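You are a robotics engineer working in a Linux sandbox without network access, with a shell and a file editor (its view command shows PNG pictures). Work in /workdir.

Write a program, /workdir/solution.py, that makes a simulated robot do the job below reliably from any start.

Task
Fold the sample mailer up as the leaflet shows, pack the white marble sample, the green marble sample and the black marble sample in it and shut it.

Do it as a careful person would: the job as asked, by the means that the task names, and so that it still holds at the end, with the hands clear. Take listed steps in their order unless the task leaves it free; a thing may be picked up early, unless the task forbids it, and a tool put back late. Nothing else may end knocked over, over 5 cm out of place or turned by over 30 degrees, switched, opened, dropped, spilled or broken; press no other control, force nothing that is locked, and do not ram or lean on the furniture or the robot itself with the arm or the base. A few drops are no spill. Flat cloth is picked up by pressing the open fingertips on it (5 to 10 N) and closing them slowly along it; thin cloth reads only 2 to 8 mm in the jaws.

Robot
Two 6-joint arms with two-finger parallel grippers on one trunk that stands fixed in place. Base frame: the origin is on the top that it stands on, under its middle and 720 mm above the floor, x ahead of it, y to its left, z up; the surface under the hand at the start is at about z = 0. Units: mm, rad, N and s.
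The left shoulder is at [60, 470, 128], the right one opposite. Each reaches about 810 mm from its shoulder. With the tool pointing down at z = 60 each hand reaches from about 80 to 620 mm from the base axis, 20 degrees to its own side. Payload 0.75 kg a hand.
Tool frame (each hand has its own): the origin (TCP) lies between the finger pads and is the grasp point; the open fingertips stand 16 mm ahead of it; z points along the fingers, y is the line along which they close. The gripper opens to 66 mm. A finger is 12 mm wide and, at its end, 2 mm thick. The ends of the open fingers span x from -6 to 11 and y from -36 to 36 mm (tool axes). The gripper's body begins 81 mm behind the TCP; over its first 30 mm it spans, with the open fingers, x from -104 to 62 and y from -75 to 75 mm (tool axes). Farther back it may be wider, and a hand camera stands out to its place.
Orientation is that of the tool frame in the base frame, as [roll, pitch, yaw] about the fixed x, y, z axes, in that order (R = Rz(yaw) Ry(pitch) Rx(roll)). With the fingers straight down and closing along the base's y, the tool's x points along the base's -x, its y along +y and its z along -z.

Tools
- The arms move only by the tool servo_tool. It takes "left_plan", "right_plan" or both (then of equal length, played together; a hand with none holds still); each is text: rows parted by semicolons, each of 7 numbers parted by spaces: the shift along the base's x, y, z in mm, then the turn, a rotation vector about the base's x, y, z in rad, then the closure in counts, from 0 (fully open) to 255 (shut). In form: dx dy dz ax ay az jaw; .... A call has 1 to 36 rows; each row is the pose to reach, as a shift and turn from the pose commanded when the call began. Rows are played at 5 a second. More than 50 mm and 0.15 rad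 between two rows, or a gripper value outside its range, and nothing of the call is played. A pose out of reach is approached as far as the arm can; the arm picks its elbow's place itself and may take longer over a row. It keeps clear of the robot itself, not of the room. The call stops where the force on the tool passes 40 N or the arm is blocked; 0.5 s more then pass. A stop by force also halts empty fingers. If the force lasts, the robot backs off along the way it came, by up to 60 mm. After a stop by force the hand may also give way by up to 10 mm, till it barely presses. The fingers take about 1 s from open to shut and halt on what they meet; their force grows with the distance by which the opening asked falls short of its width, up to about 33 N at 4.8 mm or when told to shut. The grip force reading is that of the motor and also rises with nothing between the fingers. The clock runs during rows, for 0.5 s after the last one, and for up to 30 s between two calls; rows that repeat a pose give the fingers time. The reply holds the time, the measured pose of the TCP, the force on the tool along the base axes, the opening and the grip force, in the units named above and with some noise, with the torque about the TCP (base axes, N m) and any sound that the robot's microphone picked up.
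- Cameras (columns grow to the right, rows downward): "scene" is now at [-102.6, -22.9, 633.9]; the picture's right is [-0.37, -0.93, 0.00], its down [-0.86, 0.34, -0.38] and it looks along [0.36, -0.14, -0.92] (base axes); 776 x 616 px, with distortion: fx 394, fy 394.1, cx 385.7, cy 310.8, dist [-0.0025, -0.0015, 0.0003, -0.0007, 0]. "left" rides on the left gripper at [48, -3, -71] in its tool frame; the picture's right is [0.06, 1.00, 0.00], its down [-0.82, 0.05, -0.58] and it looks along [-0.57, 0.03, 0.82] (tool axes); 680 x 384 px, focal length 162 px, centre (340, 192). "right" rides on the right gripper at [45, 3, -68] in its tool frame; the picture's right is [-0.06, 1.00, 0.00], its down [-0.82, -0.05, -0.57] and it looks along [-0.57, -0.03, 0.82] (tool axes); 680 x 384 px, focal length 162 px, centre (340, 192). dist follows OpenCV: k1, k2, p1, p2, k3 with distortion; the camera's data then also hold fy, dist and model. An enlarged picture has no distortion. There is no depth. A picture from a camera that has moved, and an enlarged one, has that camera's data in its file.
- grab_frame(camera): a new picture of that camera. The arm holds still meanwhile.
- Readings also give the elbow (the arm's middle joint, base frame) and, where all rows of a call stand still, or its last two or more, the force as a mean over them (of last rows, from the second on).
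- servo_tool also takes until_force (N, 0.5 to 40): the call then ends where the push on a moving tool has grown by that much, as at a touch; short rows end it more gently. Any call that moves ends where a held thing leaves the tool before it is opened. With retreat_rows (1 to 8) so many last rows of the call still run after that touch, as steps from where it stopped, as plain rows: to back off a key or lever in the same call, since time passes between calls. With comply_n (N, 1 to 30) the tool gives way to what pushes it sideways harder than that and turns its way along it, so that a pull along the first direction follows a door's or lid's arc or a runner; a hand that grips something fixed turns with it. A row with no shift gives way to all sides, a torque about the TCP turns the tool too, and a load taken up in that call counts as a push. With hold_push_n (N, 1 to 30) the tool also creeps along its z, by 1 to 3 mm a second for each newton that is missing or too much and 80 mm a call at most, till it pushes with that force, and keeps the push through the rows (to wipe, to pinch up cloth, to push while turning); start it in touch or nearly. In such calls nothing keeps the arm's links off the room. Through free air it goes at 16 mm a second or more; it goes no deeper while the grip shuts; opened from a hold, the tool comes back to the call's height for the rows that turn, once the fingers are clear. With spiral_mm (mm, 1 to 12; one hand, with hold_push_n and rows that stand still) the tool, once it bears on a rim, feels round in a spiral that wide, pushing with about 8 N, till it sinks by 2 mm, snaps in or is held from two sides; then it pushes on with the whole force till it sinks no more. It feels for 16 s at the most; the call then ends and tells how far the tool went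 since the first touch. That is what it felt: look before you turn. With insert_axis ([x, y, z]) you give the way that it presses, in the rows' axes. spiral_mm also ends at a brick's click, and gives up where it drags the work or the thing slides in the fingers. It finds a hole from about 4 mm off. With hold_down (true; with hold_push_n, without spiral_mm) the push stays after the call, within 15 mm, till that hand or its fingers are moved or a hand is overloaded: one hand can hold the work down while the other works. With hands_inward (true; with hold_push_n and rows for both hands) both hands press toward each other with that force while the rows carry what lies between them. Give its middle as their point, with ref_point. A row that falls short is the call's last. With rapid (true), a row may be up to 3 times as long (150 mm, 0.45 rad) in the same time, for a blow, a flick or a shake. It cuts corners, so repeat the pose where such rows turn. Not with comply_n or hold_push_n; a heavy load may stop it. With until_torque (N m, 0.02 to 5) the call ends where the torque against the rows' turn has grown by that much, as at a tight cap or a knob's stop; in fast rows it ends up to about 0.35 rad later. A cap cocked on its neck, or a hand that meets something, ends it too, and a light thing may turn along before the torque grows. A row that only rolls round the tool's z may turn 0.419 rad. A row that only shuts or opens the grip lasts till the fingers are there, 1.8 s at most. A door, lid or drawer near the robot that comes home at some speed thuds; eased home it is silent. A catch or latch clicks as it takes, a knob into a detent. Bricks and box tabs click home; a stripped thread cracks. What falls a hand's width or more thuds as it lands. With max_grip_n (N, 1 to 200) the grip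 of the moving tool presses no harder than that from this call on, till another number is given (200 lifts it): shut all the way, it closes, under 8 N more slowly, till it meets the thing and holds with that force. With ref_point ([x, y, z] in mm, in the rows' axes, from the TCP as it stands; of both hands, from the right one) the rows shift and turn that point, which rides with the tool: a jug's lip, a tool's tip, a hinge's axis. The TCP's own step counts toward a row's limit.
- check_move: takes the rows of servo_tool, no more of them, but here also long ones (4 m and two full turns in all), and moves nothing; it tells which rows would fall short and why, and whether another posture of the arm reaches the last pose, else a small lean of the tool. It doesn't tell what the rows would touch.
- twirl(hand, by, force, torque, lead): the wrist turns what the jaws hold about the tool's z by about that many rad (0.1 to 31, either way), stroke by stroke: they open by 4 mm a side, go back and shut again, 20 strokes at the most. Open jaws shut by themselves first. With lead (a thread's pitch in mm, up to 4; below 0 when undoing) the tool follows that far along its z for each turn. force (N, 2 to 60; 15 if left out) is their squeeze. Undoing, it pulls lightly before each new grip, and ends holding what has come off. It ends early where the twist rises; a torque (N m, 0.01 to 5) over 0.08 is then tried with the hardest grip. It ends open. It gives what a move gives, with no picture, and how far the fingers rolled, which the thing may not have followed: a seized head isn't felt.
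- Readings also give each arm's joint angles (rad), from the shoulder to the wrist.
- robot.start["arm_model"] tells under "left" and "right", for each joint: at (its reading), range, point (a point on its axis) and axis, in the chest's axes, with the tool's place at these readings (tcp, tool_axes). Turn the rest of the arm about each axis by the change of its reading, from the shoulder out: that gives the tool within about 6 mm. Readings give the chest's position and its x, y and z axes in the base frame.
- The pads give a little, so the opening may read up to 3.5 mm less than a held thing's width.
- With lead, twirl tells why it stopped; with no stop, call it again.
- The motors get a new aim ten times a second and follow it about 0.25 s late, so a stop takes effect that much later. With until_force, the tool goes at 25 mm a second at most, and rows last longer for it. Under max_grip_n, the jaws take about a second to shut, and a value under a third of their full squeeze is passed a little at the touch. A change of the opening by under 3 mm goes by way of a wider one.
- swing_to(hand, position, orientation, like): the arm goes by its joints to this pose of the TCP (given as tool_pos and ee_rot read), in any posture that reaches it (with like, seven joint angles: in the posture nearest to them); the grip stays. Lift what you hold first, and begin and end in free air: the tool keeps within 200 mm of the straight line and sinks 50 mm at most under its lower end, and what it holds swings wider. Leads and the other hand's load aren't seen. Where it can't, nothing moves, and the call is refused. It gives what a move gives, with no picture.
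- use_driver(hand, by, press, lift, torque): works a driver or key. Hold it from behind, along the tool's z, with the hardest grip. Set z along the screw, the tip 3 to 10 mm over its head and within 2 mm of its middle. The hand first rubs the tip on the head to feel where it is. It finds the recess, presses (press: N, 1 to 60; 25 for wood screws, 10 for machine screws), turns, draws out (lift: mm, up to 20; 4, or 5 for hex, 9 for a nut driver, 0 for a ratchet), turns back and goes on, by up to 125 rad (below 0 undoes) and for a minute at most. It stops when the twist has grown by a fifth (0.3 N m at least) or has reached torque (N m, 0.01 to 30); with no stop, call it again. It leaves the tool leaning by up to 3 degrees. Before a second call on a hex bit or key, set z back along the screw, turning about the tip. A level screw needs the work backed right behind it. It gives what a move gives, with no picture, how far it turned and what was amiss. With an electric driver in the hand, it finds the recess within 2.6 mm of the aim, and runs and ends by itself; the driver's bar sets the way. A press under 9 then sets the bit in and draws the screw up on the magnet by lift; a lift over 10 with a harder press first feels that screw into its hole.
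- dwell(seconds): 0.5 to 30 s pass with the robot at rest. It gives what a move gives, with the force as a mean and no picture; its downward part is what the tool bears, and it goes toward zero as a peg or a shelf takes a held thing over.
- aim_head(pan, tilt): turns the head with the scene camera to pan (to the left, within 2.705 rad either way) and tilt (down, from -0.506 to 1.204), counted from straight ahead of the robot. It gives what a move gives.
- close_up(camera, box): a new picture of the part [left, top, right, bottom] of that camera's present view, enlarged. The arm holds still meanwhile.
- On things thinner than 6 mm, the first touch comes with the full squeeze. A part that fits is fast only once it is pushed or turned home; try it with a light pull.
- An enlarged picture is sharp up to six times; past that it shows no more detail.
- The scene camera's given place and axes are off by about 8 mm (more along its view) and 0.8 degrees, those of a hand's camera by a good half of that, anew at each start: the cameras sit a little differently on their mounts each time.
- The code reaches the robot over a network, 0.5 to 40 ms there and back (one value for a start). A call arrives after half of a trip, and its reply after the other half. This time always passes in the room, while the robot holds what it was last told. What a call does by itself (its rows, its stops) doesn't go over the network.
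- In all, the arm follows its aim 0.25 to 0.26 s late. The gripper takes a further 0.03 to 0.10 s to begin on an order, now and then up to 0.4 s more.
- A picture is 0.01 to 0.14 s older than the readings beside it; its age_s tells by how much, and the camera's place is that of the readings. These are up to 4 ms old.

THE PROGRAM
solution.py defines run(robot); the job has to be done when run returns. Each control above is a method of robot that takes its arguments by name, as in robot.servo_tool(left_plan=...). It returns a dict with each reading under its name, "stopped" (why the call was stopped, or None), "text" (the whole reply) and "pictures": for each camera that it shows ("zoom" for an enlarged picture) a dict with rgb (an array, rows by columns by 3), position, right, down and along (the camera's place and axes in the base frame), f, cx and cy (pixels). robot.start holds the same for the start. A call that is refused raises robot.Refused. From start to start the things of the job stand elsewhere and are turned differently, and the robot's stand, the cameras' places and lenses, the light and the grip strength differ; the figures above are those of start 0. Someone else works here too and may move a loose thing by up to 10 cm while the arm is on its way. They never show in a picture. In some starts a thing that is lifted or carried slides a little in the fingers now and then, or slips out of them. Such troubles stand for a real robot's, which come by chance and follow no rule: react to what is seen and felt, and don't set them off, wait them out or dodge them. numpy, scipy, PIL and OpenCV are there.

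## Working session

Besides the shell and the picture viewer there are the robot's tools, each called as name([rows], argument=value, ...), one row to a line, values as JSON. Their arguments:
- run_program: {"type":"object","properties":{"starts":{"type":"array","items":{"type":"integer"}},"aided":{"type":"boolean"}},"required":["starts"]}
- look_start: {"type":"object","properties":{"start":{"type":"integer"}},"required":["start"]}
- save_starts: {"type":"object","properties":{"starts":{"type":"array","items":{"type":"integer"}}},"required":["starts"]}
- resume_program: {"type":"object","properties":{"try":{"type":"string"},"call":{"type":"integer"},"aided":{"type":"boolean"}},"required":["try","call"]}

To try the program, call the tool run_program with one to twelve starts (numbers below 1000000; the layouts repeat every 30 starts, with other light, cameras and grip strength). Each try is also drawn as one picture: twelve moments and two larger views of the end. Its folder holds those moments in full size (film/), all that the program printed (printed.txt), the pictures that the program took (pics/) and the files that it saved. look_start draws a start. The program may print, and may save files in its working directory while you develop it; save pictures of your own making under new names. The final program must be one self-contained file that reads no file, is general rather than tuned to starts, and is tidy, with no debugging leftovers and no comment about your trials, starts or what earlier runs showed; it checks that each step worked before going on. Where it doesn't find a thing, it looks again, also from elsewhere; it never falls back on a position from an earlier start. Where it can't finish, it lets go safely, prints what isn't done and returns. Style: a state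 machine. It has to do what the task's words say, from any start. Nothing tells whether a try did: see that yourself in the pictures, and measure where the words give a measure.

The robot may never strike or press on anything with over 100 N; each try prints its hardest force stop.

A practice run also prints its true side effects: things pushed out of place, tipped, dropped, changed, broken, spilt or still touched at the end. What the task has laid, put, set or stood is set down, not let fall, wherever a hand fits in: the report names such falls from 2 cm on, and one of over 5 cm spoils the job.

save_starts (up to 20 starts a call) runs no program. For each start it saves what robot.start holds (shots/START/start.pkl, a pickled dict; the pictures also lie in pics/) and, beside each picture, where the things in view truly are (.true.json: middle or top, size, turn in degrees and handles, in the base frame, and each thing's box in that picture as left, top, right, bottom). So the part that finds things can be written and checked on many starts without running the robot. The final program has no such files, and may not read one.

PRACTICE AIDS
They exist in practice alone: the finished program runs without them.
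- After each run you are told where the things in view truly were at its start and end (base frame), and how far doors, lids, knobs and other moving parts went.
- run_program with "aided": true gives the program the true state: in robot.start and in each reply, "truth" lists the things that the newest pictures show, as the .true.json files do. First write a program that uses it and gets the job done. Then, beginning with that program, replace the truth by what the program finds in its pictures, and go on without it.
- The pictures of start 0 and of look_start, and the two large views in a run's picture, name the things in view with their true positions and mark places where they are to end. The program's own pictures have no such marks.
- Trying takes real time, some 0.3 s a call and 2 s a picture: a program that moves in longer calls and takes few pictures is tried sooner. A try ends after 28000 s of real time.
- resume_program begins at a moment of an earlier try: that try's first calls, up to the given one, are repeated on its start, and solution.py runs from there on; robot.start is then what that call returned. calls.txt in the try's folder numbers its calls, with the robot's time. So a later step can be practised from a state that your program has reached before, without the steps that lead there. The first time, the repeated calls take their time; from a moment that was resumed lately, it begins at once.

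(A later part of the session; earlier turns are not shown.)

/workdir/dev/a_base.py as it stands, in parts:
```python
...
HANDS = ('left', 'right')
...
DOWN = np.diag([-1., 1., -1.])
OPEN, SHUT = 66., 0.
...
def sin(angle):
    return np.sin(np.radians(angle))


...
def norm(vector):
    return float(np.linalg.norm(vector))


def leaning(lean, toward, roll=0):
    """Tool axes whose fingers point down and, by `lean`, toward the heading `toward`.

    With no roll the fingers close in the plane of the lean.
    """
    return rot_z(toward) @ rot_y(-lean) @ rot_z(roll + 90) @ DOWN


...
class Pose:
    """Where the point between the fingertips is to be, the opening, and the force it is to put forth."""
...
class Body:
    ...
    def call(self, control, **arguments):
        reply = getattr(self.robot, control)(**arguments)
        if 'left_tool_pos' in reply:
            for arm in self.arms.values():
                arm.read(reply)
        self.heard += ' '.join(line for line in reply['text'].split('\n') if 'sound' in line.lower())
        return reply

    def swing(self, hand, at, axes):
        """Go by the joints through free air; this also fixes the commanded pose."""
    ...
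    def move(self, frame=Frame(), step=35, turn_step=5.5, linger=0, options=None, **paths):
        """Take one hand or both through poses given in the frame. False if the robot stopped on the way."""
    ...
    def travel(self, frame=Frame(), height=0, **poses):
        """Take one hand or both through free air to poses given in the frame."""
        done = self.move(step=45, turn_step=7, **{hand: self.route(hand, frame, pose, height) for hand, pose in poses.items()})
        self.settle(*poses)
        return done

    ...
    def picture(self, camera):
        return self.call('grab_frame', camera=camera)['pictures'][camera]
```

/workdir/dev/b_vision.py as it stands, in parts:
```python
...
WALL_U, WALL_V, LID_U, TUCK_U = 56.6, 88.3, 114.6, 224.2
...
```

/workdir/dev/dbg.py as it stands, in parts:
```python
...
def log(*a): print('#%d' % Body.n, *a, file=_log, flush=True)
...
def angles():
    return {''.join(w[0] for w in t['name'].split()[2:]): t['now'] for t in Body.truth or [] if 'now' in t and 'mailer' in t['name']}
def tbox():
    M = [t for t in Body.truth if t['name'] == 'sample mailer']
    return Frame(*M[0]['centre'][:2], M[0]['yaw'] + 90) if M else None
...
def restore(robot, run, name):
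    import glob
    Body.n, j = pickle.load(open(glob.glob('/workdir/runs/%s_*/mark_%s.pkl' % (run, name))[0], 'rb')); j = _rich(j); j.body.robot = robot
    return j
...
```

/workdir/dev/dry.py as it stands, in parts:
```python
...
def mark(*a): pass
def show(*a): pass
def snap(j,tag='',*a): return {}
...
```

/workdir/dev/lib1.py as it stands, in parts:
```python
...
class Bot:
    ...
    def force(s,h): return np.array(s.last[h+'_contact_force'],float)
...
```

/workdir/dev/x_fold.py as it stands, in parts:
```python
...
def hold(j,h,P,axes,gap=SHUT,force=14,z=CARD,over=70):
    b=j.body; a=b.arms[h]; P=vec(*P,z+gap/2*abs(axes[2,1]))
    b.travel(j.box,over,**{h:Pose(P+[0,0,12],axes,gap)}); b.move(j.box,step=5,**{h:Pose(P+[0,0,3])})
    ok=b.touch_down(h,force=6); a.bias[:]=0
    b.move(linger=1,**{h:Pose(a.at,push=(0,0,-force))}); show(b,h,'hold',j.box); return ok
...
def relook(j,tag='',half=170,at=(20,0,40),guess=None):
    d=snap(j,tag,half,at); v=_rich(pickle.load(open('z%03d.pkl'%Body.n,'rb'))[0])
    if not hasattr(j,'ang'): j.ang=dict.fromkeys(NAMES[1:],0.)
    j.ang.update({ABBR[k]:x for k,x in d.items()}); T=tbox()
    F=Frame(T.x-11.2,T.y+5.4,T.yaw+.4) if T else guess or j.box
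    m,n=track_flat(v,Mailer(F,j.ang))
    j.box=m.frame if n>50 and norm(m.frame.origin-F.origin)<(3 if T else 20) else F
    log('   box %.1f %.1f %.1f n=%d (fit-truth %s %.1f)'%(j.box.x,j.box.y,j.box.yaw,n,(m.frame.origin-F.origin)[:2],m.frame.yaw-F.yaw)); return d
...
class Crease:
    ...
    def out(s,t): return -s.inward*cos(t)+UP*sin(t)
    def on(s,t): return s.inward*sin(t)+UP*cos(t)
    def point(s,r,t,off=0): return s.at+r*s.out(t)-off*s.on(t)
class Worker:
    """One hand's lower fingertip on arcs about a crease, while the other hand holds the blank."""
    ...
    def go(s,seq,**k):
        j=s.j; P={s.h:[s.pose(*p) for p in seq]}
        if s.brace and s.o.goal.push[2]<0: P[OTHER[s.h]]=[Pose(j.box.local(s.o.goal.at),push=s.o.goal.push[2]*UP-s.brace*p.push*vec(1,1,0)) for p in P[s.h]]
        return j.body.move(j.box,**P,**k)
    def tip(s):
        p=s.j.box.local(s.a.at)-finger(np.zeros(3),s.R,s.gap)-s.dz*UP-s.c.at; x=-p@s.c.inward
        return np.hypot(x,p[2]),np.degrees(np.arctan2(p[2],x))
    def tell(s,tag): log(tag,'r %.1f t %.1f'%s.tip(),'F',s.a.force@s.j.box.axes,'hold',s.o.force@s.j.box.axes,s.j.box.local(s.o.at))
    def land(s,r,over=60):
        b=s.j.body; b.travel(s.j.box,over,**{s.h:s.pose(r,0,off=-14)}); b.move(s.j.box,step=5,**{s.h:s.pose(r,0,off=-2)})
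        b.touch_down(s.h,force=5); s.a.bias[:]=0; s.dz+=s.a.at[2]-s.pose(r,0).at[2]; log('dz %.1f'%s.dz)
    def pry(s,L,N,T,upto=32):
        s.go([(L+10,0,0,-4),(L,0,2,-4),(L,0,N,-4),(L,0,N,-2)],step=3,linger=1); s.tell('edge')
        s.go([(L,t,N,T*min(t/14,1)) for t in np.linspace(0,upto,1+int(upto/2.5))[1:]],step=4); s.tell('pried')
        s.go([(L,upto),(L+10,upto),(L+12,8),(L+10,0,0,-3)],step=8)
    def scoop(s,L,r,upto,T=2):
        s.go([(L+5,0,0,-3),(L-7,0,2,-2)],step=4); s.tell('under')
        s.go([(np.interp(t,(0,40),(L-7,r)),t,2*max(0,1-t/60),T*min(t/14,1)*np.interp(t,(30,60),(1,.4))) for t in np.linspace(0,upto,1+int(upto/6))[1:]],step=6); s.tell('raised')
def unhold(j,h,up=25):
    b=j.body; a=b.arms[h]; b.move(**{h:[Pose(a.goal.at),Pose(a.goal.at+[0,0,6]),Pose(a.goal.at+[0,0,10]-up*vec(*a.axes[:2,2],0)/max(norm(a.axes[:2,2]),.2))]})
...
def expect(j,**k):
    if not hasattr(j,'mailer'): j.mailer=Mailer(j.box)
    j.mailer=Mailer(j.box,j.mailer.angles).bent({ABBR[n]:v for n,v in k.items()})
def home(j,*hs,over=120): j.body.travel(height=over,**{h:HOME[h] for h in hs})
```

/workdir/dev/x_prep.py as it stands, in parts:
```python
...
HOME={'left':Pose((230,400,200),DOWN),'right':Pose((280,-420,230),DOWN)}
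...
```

resume_program(try="030_start29", call=214, aided=true)

```text
start 29: the program crashed; ended at 345 s after 18 calls; force stops 1, the hardest at 40 N; side effects: mailer is still touched; picture: runs/031_start29/film.png
truly, at the start (base frame, mm): sample mailer middle [56.0, -273.0, 2.0], turned -98.0 degrees; marble sample middle [264.0, -22.0, 8.0], turned -92.0 degrees; sample mailer inside top [60.0, -274.0, 3.0], turned -98.0 degrees; marble sample middle [400.0, -10.0, 8.0], turned -176.0 degrees; marble sample middle [221.0, 112.0, 8.0], turned -149.0 degrees; tumbler barrel middle [415.0, 425.0, 50.0], turned -90.0 degrees; thumb nut middle [395.0, 315.0, 8.0], turned 90.0 degrees; barrel lid middle [295.0, 315.0, 13.0], turned -90.0 degrees; tumbler frame middle [365.0, 663.0, 48.0], turned -90.0 degrees; leaflet middle [628.0, 640.0, 133.0], turned -90.0 degrees; sample mailer tuck flap middle [303.0, -308.0, 2.0], turned to -0.0 degrees (shut 90.0, open 0.0); leaflet middle [510.0, -277.0, 133.0], turned -85.0 degrees; sample mailer right lid wing middle [211.0, -394.0, 2.0], turned to 0.0 degrees (shut 90.0, open 0.0); sample mailer lid middle [223.0, -297.0, 2.0], turned to -0.0 degrees (shut 90.0, open 0.0); sample mailer right back ear middle [124.0, -394.0, 2.0], turned to 0.0 degrees (shut 90.0, open 0.0); sample mailer back wall middle [140.0, -285.0, 2.0], turned to -0.0 degrees (shut 90.0, open 0.0)
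truly, at the end (base frame, mm): sample mailer middle [217.0, 17.0, 2.0], turned -53.0 degrees; marble sample middle [93.0, 268.0, 8.0], turned -91.0 degrees; sample mailer inside top [220.0, 19.0, 3.0], turned -53.0 degrees; marble sample middle [152.0, 277.0, 8.0], turned 90.0 degrees; marble sample middle [33.0, 275.0, 8.0], turned 90.0 degrees; sample mailer front wall middle [149.0, -34.0, 7.0], turned to 11.2 degrees (shut 90.0, open 0.0); sample mailer back wall middle [285.0, 69.0, 2.0], turned to 0.2 degrees (shut 90.0, open 0.0); sample mailer right outer wall middle [287.0, -77.0, 2.0], turned to 0.8 degrees (shut 90.0, open 0.0); sample mailer right front ear middle [216.0, -121.0, 7.0], turned to 0.3 degrees (shut 90.0, open 0.0); sample mailer right back ear middle [350.0, -20.0, 2.0], turned to 0.7 degrees (shut 90.0, open 0.0); sample mailer right wall top middle [307.0, -103.0, 2.0], turned to -0.0 degrees (shut 90.0, open 0.0); sample mailer left front ear middle [84.0, 54.0, 7.0], turned to 0.2 degrees (shut 90.0, open 0.0); sample mailer left outer wall middle [146.0, 111.0, 2.0], turned to 0.4 degrees (shut 90.0, open 0.0); sample mailer lid middle [352.0, 119.0, 2.0], turned to -0.2 degrees (shut 90.0, open 0.0); sample mailer left back ear middle [218.0, 155.0, 2.0], turned to 0.4 degrees (shut 90.0, open 0.0); sample mailer right inner wall middle [326.0, -128.0, 3.0], turned to 0.1 degrees (shut 90.0, open 0.0)
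truly, parts that move: sample mailer tuck flap turns from 90 (shut) to 0 (open) degrees: -0 at the start, -0 to -0 on the way, 0 at the end; sample mailer right lid wing turns from 90 (shut) to 0 (open) degrees: 0 at the start, 0 to 0.3 on the way, 0.3 at the end; sample mailer lid turns from 90 (shut) to 0 (open) degrees: -0 at the start, -0.2 to -0 on the way, -0.2 at the end; sample mailer right back ear turns from 90 (shut) to 0 (open) degrees: 0 at the start, 0 to 0.7 on the way, 0.7 at the end; sample mailer back wall turns from 90 (shut) to 0 (open) degrees: -0 at the start, -0 to 0.2 on the way, 0.2 at the end; sample mailer left lid wing turns from 90 (shut) to 0 (open) degrees: 0.2 at the start, 0.2 to 0.2 on the way, 0.2 at the end; sample mailer left back ear turns from 90 (shut) to 0 (open) degrees: 0.2 at the start, 0.2 to 0.4 on the way, 0.4 at the end; sample mailer right inner wall turns from 90 (shut) to 0 (open) degrees: 0.2 at the start, 0.1 to 0.2 on the way, 0.1 at the end
Traceback (most recent call last):
  File "solution.py", line 869, in run
    w=Worker(j,'right',Crease((-WALL_U,-30),0),leaning(50,0,0),30); w.land(68); w.pry(58.2,11,3); snap(j,'',100,(-50,0,0)); w.scoop(58.2,44,90); expect(j,fw=90); d=snap(j,'',100,(-50,0,0)); assert d.get('fw',90)>60
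                                                                                                                                                                                                     ^^^^^^^^^^^^^^^^^
AssertionError
```

```bash
cd /workdir; dev/L 70 160
```

```text
/workdir/runs/031_start29
#221 hold l aim [ 15.8 -30.1 5.1] err [ 0.1 0.1 -0.3] F [ 0.9 -2.2 25.5] gap 0.3
#225 dz -0.4
#226 edge r 57.5 t 0.9 F [-16.2 -4. 6.8] hold [ 8.1 -0.8 25.1] [ 15.8 -30.1 4.8]
#227 pried r 49.9 t 41.2 F [-0.3 0.1 -2.1] hold [ 4.5 -4.1 18.1] [ 17.3 -28.4 5.1]
#229 @212,13,38.0 
#230 under r 56.5 t 0.5 F [-10.6 -2.3 9.2] hold [ 2.8 2.5 27.5] [ 17.2 -28.4 5. ]
#231 !! stopped in row 11 (left hand): the force on the tool passed its limit at 40 N (the readings are from after the stop); the commanded pose is now the meas
#231 raised r 53.3 t 38.5 F [-0.1 -0.1 1.7] hold [3.2 2.2 8.7] [ 22.1 -28.1 5.2]
#232 @217,17,37.0 fw=11 rbe=1 row=1
AssertionError
```

```bash
cd /workdir; cat > dev/e15.py <<'EOF'
def trial(j,w,L,key,mode,N,lean,roll,tw):
    b=j.body; w.R=leaning(lean,tw,roll); w.gap=60; w.land(L+10,20)
    w.go([(L+10,0,0,-3),(L,0,2,-3),(L,0,N,-3)],step=3,linger=1); r0=w.tip()[0]; F0=w.a.force@j.box.axes; H=10.5
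    if mode=='arc': w.go([(L,t,N,3*t/14) for t in (2.5,5,7.5,10,11)],step=4)
    else:
        g=w.a.goal; n=round(H/sin(lean)*2/4); b.move(**{w.h:[Pose(gap=60-4*(k+1),push=g.push) for k in range(n)]},linger=1); w.gap=w.a.gap
    b.picture('scene'); log(w.h,mode,N,lean,'r0 %.1f'%r0,F0.round(),'-> r %.1f t %.1f'%w.tip(),(w.a.force@j.box.axes).round(),'hold %.0f'%norm(w.o.force),'ANGLE',angles().get(key),tbox() and tbox().origin[:2])
    w.go([(L+12,12)],step=8)
def run(robot):
    j=restore(robot,'030','A'); b=j.body; expect(j)
    for k in HANDS: b.swing(k,HOME[k].at,DOWN)
    V=[('jaw',6,50),('arc',10,50),('jaw',9,50),('jaw',6,35),('arc',10,35),('jaw',6,50),('arc',10,50),('jaw',4,50),('arc',10,42),('jaw',6,42)]
    hold(j,'left',(15,-50),leaning(30,225,0),force=14); w=Worker(j,'right',Crease((-WALL_U,-55),0),None)
    for m,N,lean in V: trial(j,w,58.2,'fw',m,N,lean,0,0)
    unhold(j,'left'); home(j,'left','right'); relook(j,'',200,(60,0,40))
    hold(j,'right',(160,-10),leaning(30,60,180),force=14); w=Worker(j,'left',Crease((TUCK_U,0),180),None)
    for m,N,lean in V: trial(j,w,51.1,'tf',m,N+2,lean,0,180)
    unhold(j,'right')
EOF
sed -i "s/; log('dz %.1f'%s.dz)//" dev/x_fold.py
dev/mk.sh a_base.py b_vision.py c_model.py dbg.py x_prep.py x_fold.py e15.py
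```

```text
(no output)
```

resume_program(try="030_start29", call=214, aided=true)

```text
start 29: the program ran to its end; ended at 574 s after 203 calls; force stops 0; side effects: none; picture: runs/032_start29/film.png
truly, at the start (base frame, mm): sample mailer middle [56.0, -273.0, 2.0], turned -98.0 degrees; marble sample middle [264.0, -22.0, 8.0], turned -92.0 degrees; sample mailer inside top [60.0, -274.0, 3.0], turned -98.0 degrees; marble sample middle [400.0, -10.0, 8.0], turned -176.0 degrees; marble sample middle [221.0, 112.0, 8.0], turned -149.0 degrees; tumbler barrel middle [415.0, 425.0, 50.0], turned -90.0 degrees; thumb nut middle [395.0, 315.0, 8.0], turned 90.0 degrees; barrel lid middle [295.0, 315.0, 13.0], turned -90.0 degrees; tumbler frame middle [365.0, 663.0, 48.0], turned -90.0 degrees; leaflet middle [628.0, 640.0, 133.0], turned -90.0 degrees; sample mailer tuck flap middle [303.0, -308.0, 2.0], turned to -0.0 degrees (shut 90.0, open 0.0); leaflet middle [510.0, -277.0, 133.0], turned -85.0 degrees; sample mailer right lid wing middle [211.0, -394.0, 2.0], turned to 0.0 degrees (shut 90.0, open 0.0); sample mailer lid middle [223.0, -297.0, 2.0], turned to -0.0 degrees (shut 90.0, open 0.0); sample mailer right back ear middle [124.0, -394.0, 2.0], turned to 0.0 degrees (shut 90.0, open 0.0); sample mailer back wall middle [140.0, -285.0, 2.0], turned to -0.0 degrees (shut 90.0, open 0.0)
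truly, at the end (base frame, mm): sample mailer middle [213.0, 5.0, 2.0], turned -50.0 degrees; marble sample middle [93.0, 268.0, 8.0], turned -91.0 degrees; sample mailer inside top [216.0, 8.0, 3.0], turned -50.0 degrees; marble sample middle [152.0, 277.0, 8.0], turned 90.0 degrees; marble sample middle [33.0, 275.0, 8.0], turned 90.0 degrees; sample mailer lid middle [343.0, 114.0, 2.0], turned to 0.0 degrees (shut 90.0, open 0.0); sample mailer tuck flap middle [404.0, 166.0, 2.0], turned to 0.4 degrees (shut 90.0, open 0.0); sample mailer right lid wing middle [407.0, 40.0, 2.0], turned to 0.4 degrees (shut 90.0, open 0.0); sample mailer back wall middle [279.0, 60.0, 2.0], turned to -0.0 degrees (shut 90.0, open 0.0); sample mailer right back ear middle [348.0, -25.0, 2.0], turned to 0.5 degrees (shut 90.0, open 0.0); thumb nut middle [395.0, 315.0, 8.0], turned 90.0 degrees; sample mailer left lid wing middle [281.0, 190.0, 2.0], turned to 0.2 degrees (shut 90.0, open 0.0); sample mailer left back ear middle [207.0, 143.0, 2.0], turned to 0.2 degrees (shut 90.0, open 0.0); sample mailer right outer wall middle [289.0, -85.0, 2.0], turned to 0.3 degrees (shut 90.0, open 0.0); barrel lid middle [295.0, 315.0, 13.0], turned -90.0 degrees; sample mailer right wall top middle [310.0, -109.0, 2.0], turned to -0.2 degrees (shut 90.0, open 0.0)
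truly, parts that move: sample mailer tuck flap turns from 90 (shut) to 0 (open) degrees: -0 at the start, -0 to 9.6 on the way, 0.4 at the end; sample mailer right lid wing turns from 90 (shut) to 0 (open) degrees: 0 at the start, 0 to 0.4 on the way, 0.4 at the end; sample mailer lid turns from 90 (shut) to 0 (open) degrees: -0 at the start, -0.1 to 0.1 on the way, 0 at the end; sample mailer right back ear turns from 90 (shut) to 0 (open) degrees: 0 at the start, 0 to 0.5 on the way, 0.5 at the end; sample mailer back wall turns from 90 (shut) to 0 (open) degrees: -0 at the start, -0.1 to 0.1 on the way, -0 at the end; sample mailer left lid wing turns from 90 (shut) to 0 (open) degrees: 0.2 at the start, 0.2 to 0.2 on the way, 0.2 at the end; sample mailer left back ear turns from 90 (shut) to 0 (open) degrees: 0.2 at the start, 0.2 to 0.2 on the way, 0.2 at the end; sample mailer left inner wall turns from 90 (shut) to 0 (open) degrees: 0.1 at the start, 0.1 to 0.1 on the way, 0.1 at the end
```

```bash
cd /workdir; dev/L 70 160
```

```text
/workdir/runs/032_start29
#224 hold l aim [ 14.1 -49.7 4.6] err [ 0.1 -0. -0.2] F [-2.3 -2.3 22.6] gap 0.3
#232 right jaw 6 50 r0 58.2 [-9. -2. 7.] -> r 55.7 t 5.1 [-9. 2. -3.] hold 20 ANGLE 4.5 [213. 12.]
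#240 right arc 10 50 r0 55.8 [-12. -2. 5.] -> r 55.9 t 12.4 [-9. 0. -4.] hold 21 ANGLE 11.3 [213. 11.]
#250 right jaw 9 50 r0 55.7 [-11. -2. 3.] -> r 54.5 t 6.4 [-10. 2. -4.] hold 21 ANGLE 5.3 [214. 12.]
#258 right jaw 6 35 r0 55.2 [-5. -1. 3.] -> r 43.4 t 9.4 [ 1. 0. -2.] hold 23 ANGLE 0.0 [214. 12.]
#266 right arc 10 35 r0 54.0 [-15. -3. 8.] -> r 46.4 t 26.0 [-0. 1. -2.] hold 22 ANGLE 0.2 [214. 12.]
#274 right jaw 6 50 r0 56.6 [-2. -0. 2.] -> r 54.7 t 4.6 [-10. 0. -1.] hold 24 ANGLE 4.8 [214. 12.]
#282 right arc 10 50 r0 55.4 [-9. -3. 4.] -> r 55.1 t 12.5 [-8. -0. -4.] hold 24 ANGLE 10.9 [214. 12.]
#291 right jaw 4 50 r0 58.8 [-6. -1. 6.] -> r 55.0 t 3.6 [-8. -0. 0.] hold 22 ANGLE 2.4 [214. 12.]
#299 right arc 10 42 r0 54.5 [-11. -3. 3.] -> r 47.8 t 24.8 [-1. 1. -2.] hold 20 ANGLE 0.1 [214. 12.]
#308 right jaw 6 42 r0 55.3 [-6. -1. 3.] -> r 44.9 t 11.0 [-1. 0. -2.] hold 20 ANGLE 0.0 [214. 12.]
#312 @214,12,39.0 
#312 box 202.1 17.5 39.1 n=284 (fit-truth [-0.7 0.1] -0.3)
#320 hold r aim [159.7 -9. 3.4] err [-0.8 -0.6 -0.3] F [ 7.7 5. 13.3] gap 0.2
#327 left jaw 8 50 r0 50.8 [10. -2. 2.] -> r 50.5 t 6.0 [12. 1. -0.] hold 23 ANGLE 5.9 [214. 11.]
#336 left arc 12 50 r0 50.5 [15. -2. 3.] -> r 50.3 t 10.2 [12. -1. -4.] hold 25 ANGLE 9.0 [214. 11.]
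#347 left jaw 11 50 r0 50.7 [15. -2. 2.] -> r 50.3 t 4.9 [15. 2. 1.] hold 26 ANGLE 3.9 [214. 10.]
#356 left jaw 8 35 r0 50.5 [ 9. -2. 2.] -> r 49.3 t 9.2 [15. -4. -1.] hold 26 ANGLE 6.6 [214. 10.]
#366 left arc 12 35 r0 49.2 [16. -3. 4.] -> r 47.0 t 10.4 [11. 0. -3.] hold 15 ANGLE 9.6 [213. 7.]
#374 left jaw 8 50 r0 47.2 [11. -3. 2.] -> r 47.9 t 7.4 [11. -0. 1.] hold 28 ANGLE 6.4 [213. 7.]
#384 left arc 12 50 r0 48.1 [15. -5. 1.] -> r 48.2 t 10.2 [11. 0. -2.] hold 25 ANGLE 8.4 [213. 8.]
#395 left jaw 6 50 r0 48.5 [ 8. -2. 2.] -> r 47.6 t 4.3 [ 8. -5. 1.] hold 22 ANGLE 3.2 [213. 6.]
#405 left arc 12 42 r0 45.7 [14. -1. 3.] -> r 45.8 t 11.0 [11. -0. -2.] hold 14 ANGLE 6.8 [213. 4.]
#415 left jaw 8 42 r0 46.4 [ 9. -4. 3.] -> r 46.1 t 4.7 [9. 4. 1.] hold 25 ANGLE 2.4 [213. 5.]
```

```bash
cd /workdir; cat > dev/e14.py <<'EOF'
def run(robot):
    j=restore(robot,'030','A'); b=j.body; expect(j)
    for k in HANDS: b.swing(k,HOME[k].at,DOWN)
    hold(j,'left',(15,-50),leaning(35,205,0),force=12); c=Crease((-WALL_U,-55),0)
    w=Worker(j,'right',c,leaning(56,0,0)); w.land(68); w.pry(58.2,10,3); snap(j,'',100,(-50,0,0)); w.scoop(58.2,44,75); expect(j,fw=75); d=snap(j,'',100,(-50,0,0)); assert d.get('fw',90)>55
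    w.go([(44,45),(75,35)],step=12); expect(j,fw=35); w.gap=0; w.R=leaning(40,0,0); w.brace=0; w.go([(80,20),(46,20)],step=12); snap(j,'',100,(-50,0,0))
    def back(t0): w.go([(44,t) for t in np.linspace(t0,35,8)],step=12); snap(j,'free',100,(-50,0,0)); b.call('dwell',seconds=5); snap(j,'free 5s',100,(-50,0,0))
    for top,F,wait in ((120,1,0),(145,1,0),(145,1,5),(155,2,0),(158,4,0),(158,4,5),(158,4,15)):
        w.go([(44,t,0,F*(t==top)) for t in np.linspace(40,top,12)],step=12); w.tell(top)
        if wait: b.call('dwell',seconds=wait)
        snap(j,'held %d'%wait,100,(-50,0,0)); back(top)
    w.go([(80,35)]); unhold(j,'left'); home(j,'left','right'); relook(j,'front',200,(60,0,40)); mark(j,'front')
EOF
dev/mk.sh a_base.py b_vision.py c_model.py dbg.py x_prep.py x_fold.py e14.py;  python3 dev/dry.py | grep -v "fing:front -" | sort | uniq -c | sort -rn | head
```

```text
      1    r [-122.  -55.   49.] q456 [-1.   0.7  0.2] fing:front 4
      1    r [-100.  -55.   74.] q456 [-1.5  0.8  0.7] fing:front 9
```

resume_program(try="030_start29", call=214, aided=true)

```text
start 29: the program ran to its end; ended at 474 s after 75 calls; force stops 1, the hardest at 40 N; side effects: none; picture: runs/033_start29/film.png
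truly, at the start (base frame, mm): sample mailer middle [56.0, -273.0, 2.0], turned -98.0 degrees; marble sample middle [264.0, -22.0, 8.0], turned -92.0 degrees; sample mailer inside top [60.0, -274.0, 3.0], turned -98.0 degrees; marble sample middle [400.0, -10.0, 8.0], turned -176.0 degrees; marble sample middle [221.0, 112.0, 8.0], turned -149.0 degrees; tumbler barrel middle [415.0, 425.0, 50.0], turned -90.0 degrees; thumb nut middle [395.0, 315.0, 8.0], turned 90.0 degrees; barrel lid middle [295.0, 315.0, 13.0], turned -90.0 degrees; tumbler frame middle [365.0, 663.0, 48.0], turned -90.0 degrees; leaflet middle [628.0, 640.0, 133.0], turned -90.0 degrees; sample mailer tuck flap middle [303.0, -308.0, 2.0], turned to -0.0 degrees (shut 90.0, open 0.0); leaflet middle [510.0, -277.0, 133.0], turned -85.0 degrees; sample mailer right lid wing middle [211.0, -394.0, 2.0], turned to 0.0 degrees (shut 90.0, open 0.0); sample mailer lid middle [223.0, -297.0, 2.0], turned to -0.0 degrees (shut 90.0, open 0.0); sample mailer right back ear middle [124.0, -394.0, 2.0], turned to 0.0 degrees (shut 90.0, open 0.0); sample mailer back wall middle [140.0, -285.0, 2.0], turned to -0.0 degrees (shut 90.0, open 0.0)
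truly, at the end (base frame, mm): sample mailer middle [217.0, 17.0, 2.0], turned -52.0 degrees; marble sample middle [93.0, 268.0, 8.0], turned -91.0 degrees; sample mailer inside top [220.0, 20.0, 3.0], turned -52.0 degrees; marble sample middle [152.0, 277.0, 8.0], turned 90.0 degrees; marble sample middle [33.0, 275.0, 8.0], turned 90.0 degrees; barrel lid middle [295.0, 315.0, 13.0], turned -90.0 degrees; tumbler barrel middle [415.0, 425.0, 50.0], turned -90.0 degrees; thumb nut middle [395.0, 315.0, 8.0], turned 90.0 degrees; bearing block middle [240.0, 585.0, 14.0], turned -93.0 degrees; sample mailer left lid wing middle [289.0, 200.0, 2.0], turned to 0.2 degrees (shut 90.0, open 0.0); sample mailer left back ear middle [215.0, 155.0, 2.0], turned to 0.2 degrees (shut 90.0, open 0.0); bearing block middle [240.0, 645.0, 14.0], turned -80.0 degrees; leaflet middle [540.0, -282.0, 133.0], turned -92.0 degrees; sample mailer left inner wall middle [104.0, 159.0, 2.0], turned to 0.0 degrees (shut 90.0, open 0.0); sample mailer tuck flap middle [412.0, 172.0, 2.0], turned to 0.0 degrees (shut 90.0, open 0.0); sample mailer left wall top middle [124.0, 134.0, 2.0], turned to -0.1 degrees (shut 90.0, open 0.0)
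truly, parts that move: sample mailer tuck flap turns from 90 (shut) to 0 (open) degrees: -0 at the start, -0 to -0 on the way, 0 at the end; sample mailer right lid wing turns from 90 (shut) to 0 (open) degrees: 0 at the start, 0 to 0.4 on the way, 0.3 at the end; sample mailer lid turns from 90 (shut) to 0 (open) degrees: -0 at the start, -0.1 to -0 on the way, -0 at the end; sample mailer right back ear turns from 90 (shut) to 0 (open) degrees: 0 at the start, 0 to 0.7 on the way, 0.6 at the end; sample mailer back wall turns from 90 (shut) to 0 (open) degrees: -0 at the start, -0 to -0 on the way, 0 at the end; sample mailer left lid wing turns from 90 (shut) to 0 (open) degrees: 0.2 at the start, 0.2 to 0.2 on the way, 0.2 at the end; sample mailer left back ear turns from 90 (shut) to 0 (open) degrees: 0.2 at the start, 0.2 to 0.2 on the way, 0.2 at the end; sample mailer left inner wall turns from 90 (shut) to 0 (open) degrees: 0.1 at the start, 0 to 0.1 on the way, 0 at the end
```

```bash
cd /workdir; dev/L 70 160
```

```text
/workdir/runs/033_start29
#224 hold l aim [ 15.1 -50.4 4.8] err [ 0. -0. -0.1] F [ 0.3 0.7 17.2] gap 0.3
#229 edge r 58.2 t 0.4 F [-14.7 -4.2 5.4] hold [ 6.9 0.7 18.7] [ 15.1 -50.6 4.6]
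#230 pried r 58.0 t 28.4 F [-12.5 -0.3 -0.1] hold [ 6.4 1. 18.1] [ 15.1 -50.6 4.6]
#232 @212,12,38.0 fw=8
#233 under r 55.4 t 0.3 F [-6.2 -0.9 4.7] hold [ 2.3 1.8 20.3] [ 15.9 -49.6 4.8]
#234 raised r 42.3 t 67.9 F [-5.8 -2.2 -2.2] hold [ 1.3 3.8 21.6] [ 15.9 -49.6 4.8]
#235 @212,12,38.0 fw=69
#238 @212,12,38.0 fw=32
#239 120 r 39.8 t 116.7 F [-6.7 -1.4 1.4] hold [ 0.9 4.4 21.5] [ 15.9 -49.8 4.9]
#240 held 0 @212,12,38.0 fw=119
#242 free @212,12,38.0 fw=60
#244 free 5s @212,12,38.0 fw=60
#245 145 r 41.6 t 139.4 F [-16. -6.6 12.5] hold [ 1.7 3.3 21.1] [ 15.8 -50. 4.9]
#246 held 0 @212,11,38.0 fw=142 lfe=-12 rfe=-12
#248 free @212,11,38.0 fw=73 rfe=-5
#250 free 5s @212,11,38.0 fw=73 rfe=-5
#251 145 r 42.3 t 140.0 F [-11. -4.3 9.8] hold [ 1.3 2.1 20.6] [ 15.8 -50. 4.9]
#253 held 5 @212,11,38.0 fw=144 lfe=-21 rfe=-21
#255 free @212,11,38.0 fw=84 rfe=-8
#257 free 5s @212,11,38.0 fw=84 rfe=-8
#258 155 r 42.5 t 145.3 F [-19. -8.8 18.3] hold [ 1.8 2.6 20.6] [ 16.3 -50.2 4.8]
#259 held 0 @212,11,38.0 fw=148 lfe=-27 rfe=-27
#261 free @212,11,38.0 fw=86 lfe=-16 rfe=-16
#263 free 5s @212,11,38.0 fw=86 lfe=-16 rfe=-16
#264 !! stopped in row 12 (left hand): the force on the tool passed its limit at 40 N (the readings are from after the stop); the commanded pose is now the meas
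#264 158 r 44.9 t 147.3 F [-0.3 0.2 2.9] hold [-0.5 0.2 0.8] [ 15.4 -51. 6.7]
#265 held 0 @213,13,38.0 fw=148 lfe=-34 rbe=1 rfe=-34 row=1
#267 free @216,16,38.0 fw=86 lfe=-16 rbe=1 rfe=-16
#269 free 5s @216,16,38.0 fw=86 lfe=-16 rbe=1 rfe=-16
#270 158 r 50.6 t 147.4 F [-5.5 -1.4 9.6] hold [0.4 0.5 0.4] [ 16.6 -50.9 5.9]
#272 held 5 @216,17,38.0 fw=146 lfe=-28 rbe=1 rfe=-28
#274 free @217,17,38.0 fw=86 lfe=-16 rbe=1 rfe=-16
#276 free 5s @217,17,38.0 fw=86 lfe=-16 rbe=1 rfe=-16
#277 158 r 50.8 t 147.6 F [-6.2 -1.7 10.4] hold [ 0.1 -0.1 0.5] [ 16.8 -50.9 5.9]
#279 held 15 @217,17,38.0 fw=146 lfe=-28 rbe=1 rfe=-28
#281 free @217,17,38.0 fw=86 lfe=-16 rbe=1 rfe=-16
#283 free 5s @217,17,38.0 fw=86 lfe=-16 rbe=1 rfe=-16
#289 front @217,17,38.0 
#289 box 205.8 23.7 38.9 n=200 (fit-truth [-0. 1.3] 0.5)
#289 MARK front
```

```bash
cd /workdir; cat > dev/e16.py <<'EOF'
def run(robot):
    j=restore(robot,'033','front'); b=j.body; expect(j,fw=86); h='left'
    hold(j,'right',(160,-10),leaning(30,60,180),force=12,over=90)
    tuck=Crease((TUCK_U,0),180); back=Crease((WALL_U,0),180)
    w=Worker(j,h,tuck,leaning(56,180)); w.land(61); w.pry(51.1,11,3); snap(j,'',100,(230,0,0)); w.scoop(51.1,28,36); d=snap(j,'',100,(230,0,0)); assert d.get('tf',40)>20
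    w.gap=0; w.go([(28,34)],step=8,linger=2); w.tell('grip'); snap(j,'',100,(230,0,0)); t=34
    unhold(j,'right'); hold(j,'right',(-22,-30),leaning(30,80,180),force=12,over=90)
    def P(x):
        f=max(t,min(x,100)); return Pose(back.point(TUCK_U-WALL_U,x)+28*tuck.out(max(f,x)),leaning(90-f,180),0,push=1.5*back.out(x)+back.on(x))
    def to(x0,x): b.move(j.box,step=12,left=[P(y) for y in np.linspace(x0,x,6)[1:]]); expect(j,bw=x,tf=max(t-x,0)); show(b,h,x,j.box); snap(j,'hold %s'%b.arms['right'].force,150,(100,0,60))
    to(0,15); to(15,35); to(35,65)
    unhold(j,'right'); hold(j,'right',(-15,-180),leaning(20,90,90),OPEN,force=12,over=90)
    to(65,95); to(95,120); b.call('dwell',seconds=4); to(120,62)
    b.move(left=Pose(gap=40),linger=2); b.move(left=Pose(b.arms[h].goal.at-45*b.arms[h].goal.axes[:,2])); snap(j,'free',150,(100,0,60)); mark(j,'b120'); expect(j,bw=55,tf=25)
    w=Worker(j,h,back,leaning(45,180),0,0)
    w.go([(270,48),(250,25),(150,35)],step=20); snap(j,'',150,(100,0,60))
    w.go([(np.interp(x,(35,100),(150,46)),x) for x in np.linspace(35,100,8)],step=12); w.tell('up'); snap(j,'',150,(100,0,60)); expect(j,bw=100)
    w.R=leaning(30,180)
    w.go([(46,110),(46,120),(46,130),(46,140,0,3),(46,147,0,8)],step=6,linger=1); w.tell('over'); b.call('dwell',seconds=5); snap(j,'held',150,(40,0,60))
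    w.go([(46,x) for x in (140,125,110,95,80,65)]+[(110,35)],step=10); snap(j,'free',150,(40,0,60))
    unhold(j,'right'); b.travel(j.box,100,left=Pose((180,200,100))); home(j,'left','right'); relook(j,'back',200,(20,0,60)); mark(j,'back')
EOF
dev/mk.sh a_base.py b_vision.py c_model.py dbg.py x_prep.py x_fold.py e16.py;  python3 dev/dry.py | cut -c1-150; grep MARK runs/033*/log.txt
```

```text
   l [247.  -0.  19.] q456 [ 0.8  1.6 -0.7] table 11
   r [-22. -30.   6.] q456 [0.7 0.8 0. ] body:front 10 body:right front ear 9
   r [-22. -30.   6.] q456 [0.7 0.8 0. ] body:front 10 body:right front ear 9
   l [217.  -0. 114.] q456 [ 0.8  1.7 -0.6] fing:tuck -0
   l [139.  -0. 179.] q456 [ 0.4  1.6 -0.2] fing:tuck -1
   r [-26. -55.  16.] q456 [ 0.7  0.8 -0. ] body:front 10 body:right front ear 9
   l [ 40.  -0. 196.] q456 [-0.1  1.7  0.3] fing:tuck -1
   l [-41.  -0. 171.] q456 [-0.2  1.7  0.5] fing:tuck -0
   l [148.  -0. 174.] q456 [ 0.5  1.6 -0.2] fing:tuck 4
   l [49. -0. 47.] q456 [ 0.8  1.2 -0.5] fing:lid -1 fing:tuck -1 body:tuck -1 body:lid -1 body:right wing -1 fing:back 9
   l [18.  0. 27.] q456 [ 0.6  1.  -0.2] fing:back -1 fing:lid -1 body:lid -1 body:tuck -1 body:right wing 8
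   l [147.  -0.  65.] q456 [ 0.5  1.3 -0.4] body:lid -1 body:tuck -1 body:right wing 10 fing:back -1 fing:lid -1
#289 MARK front
```

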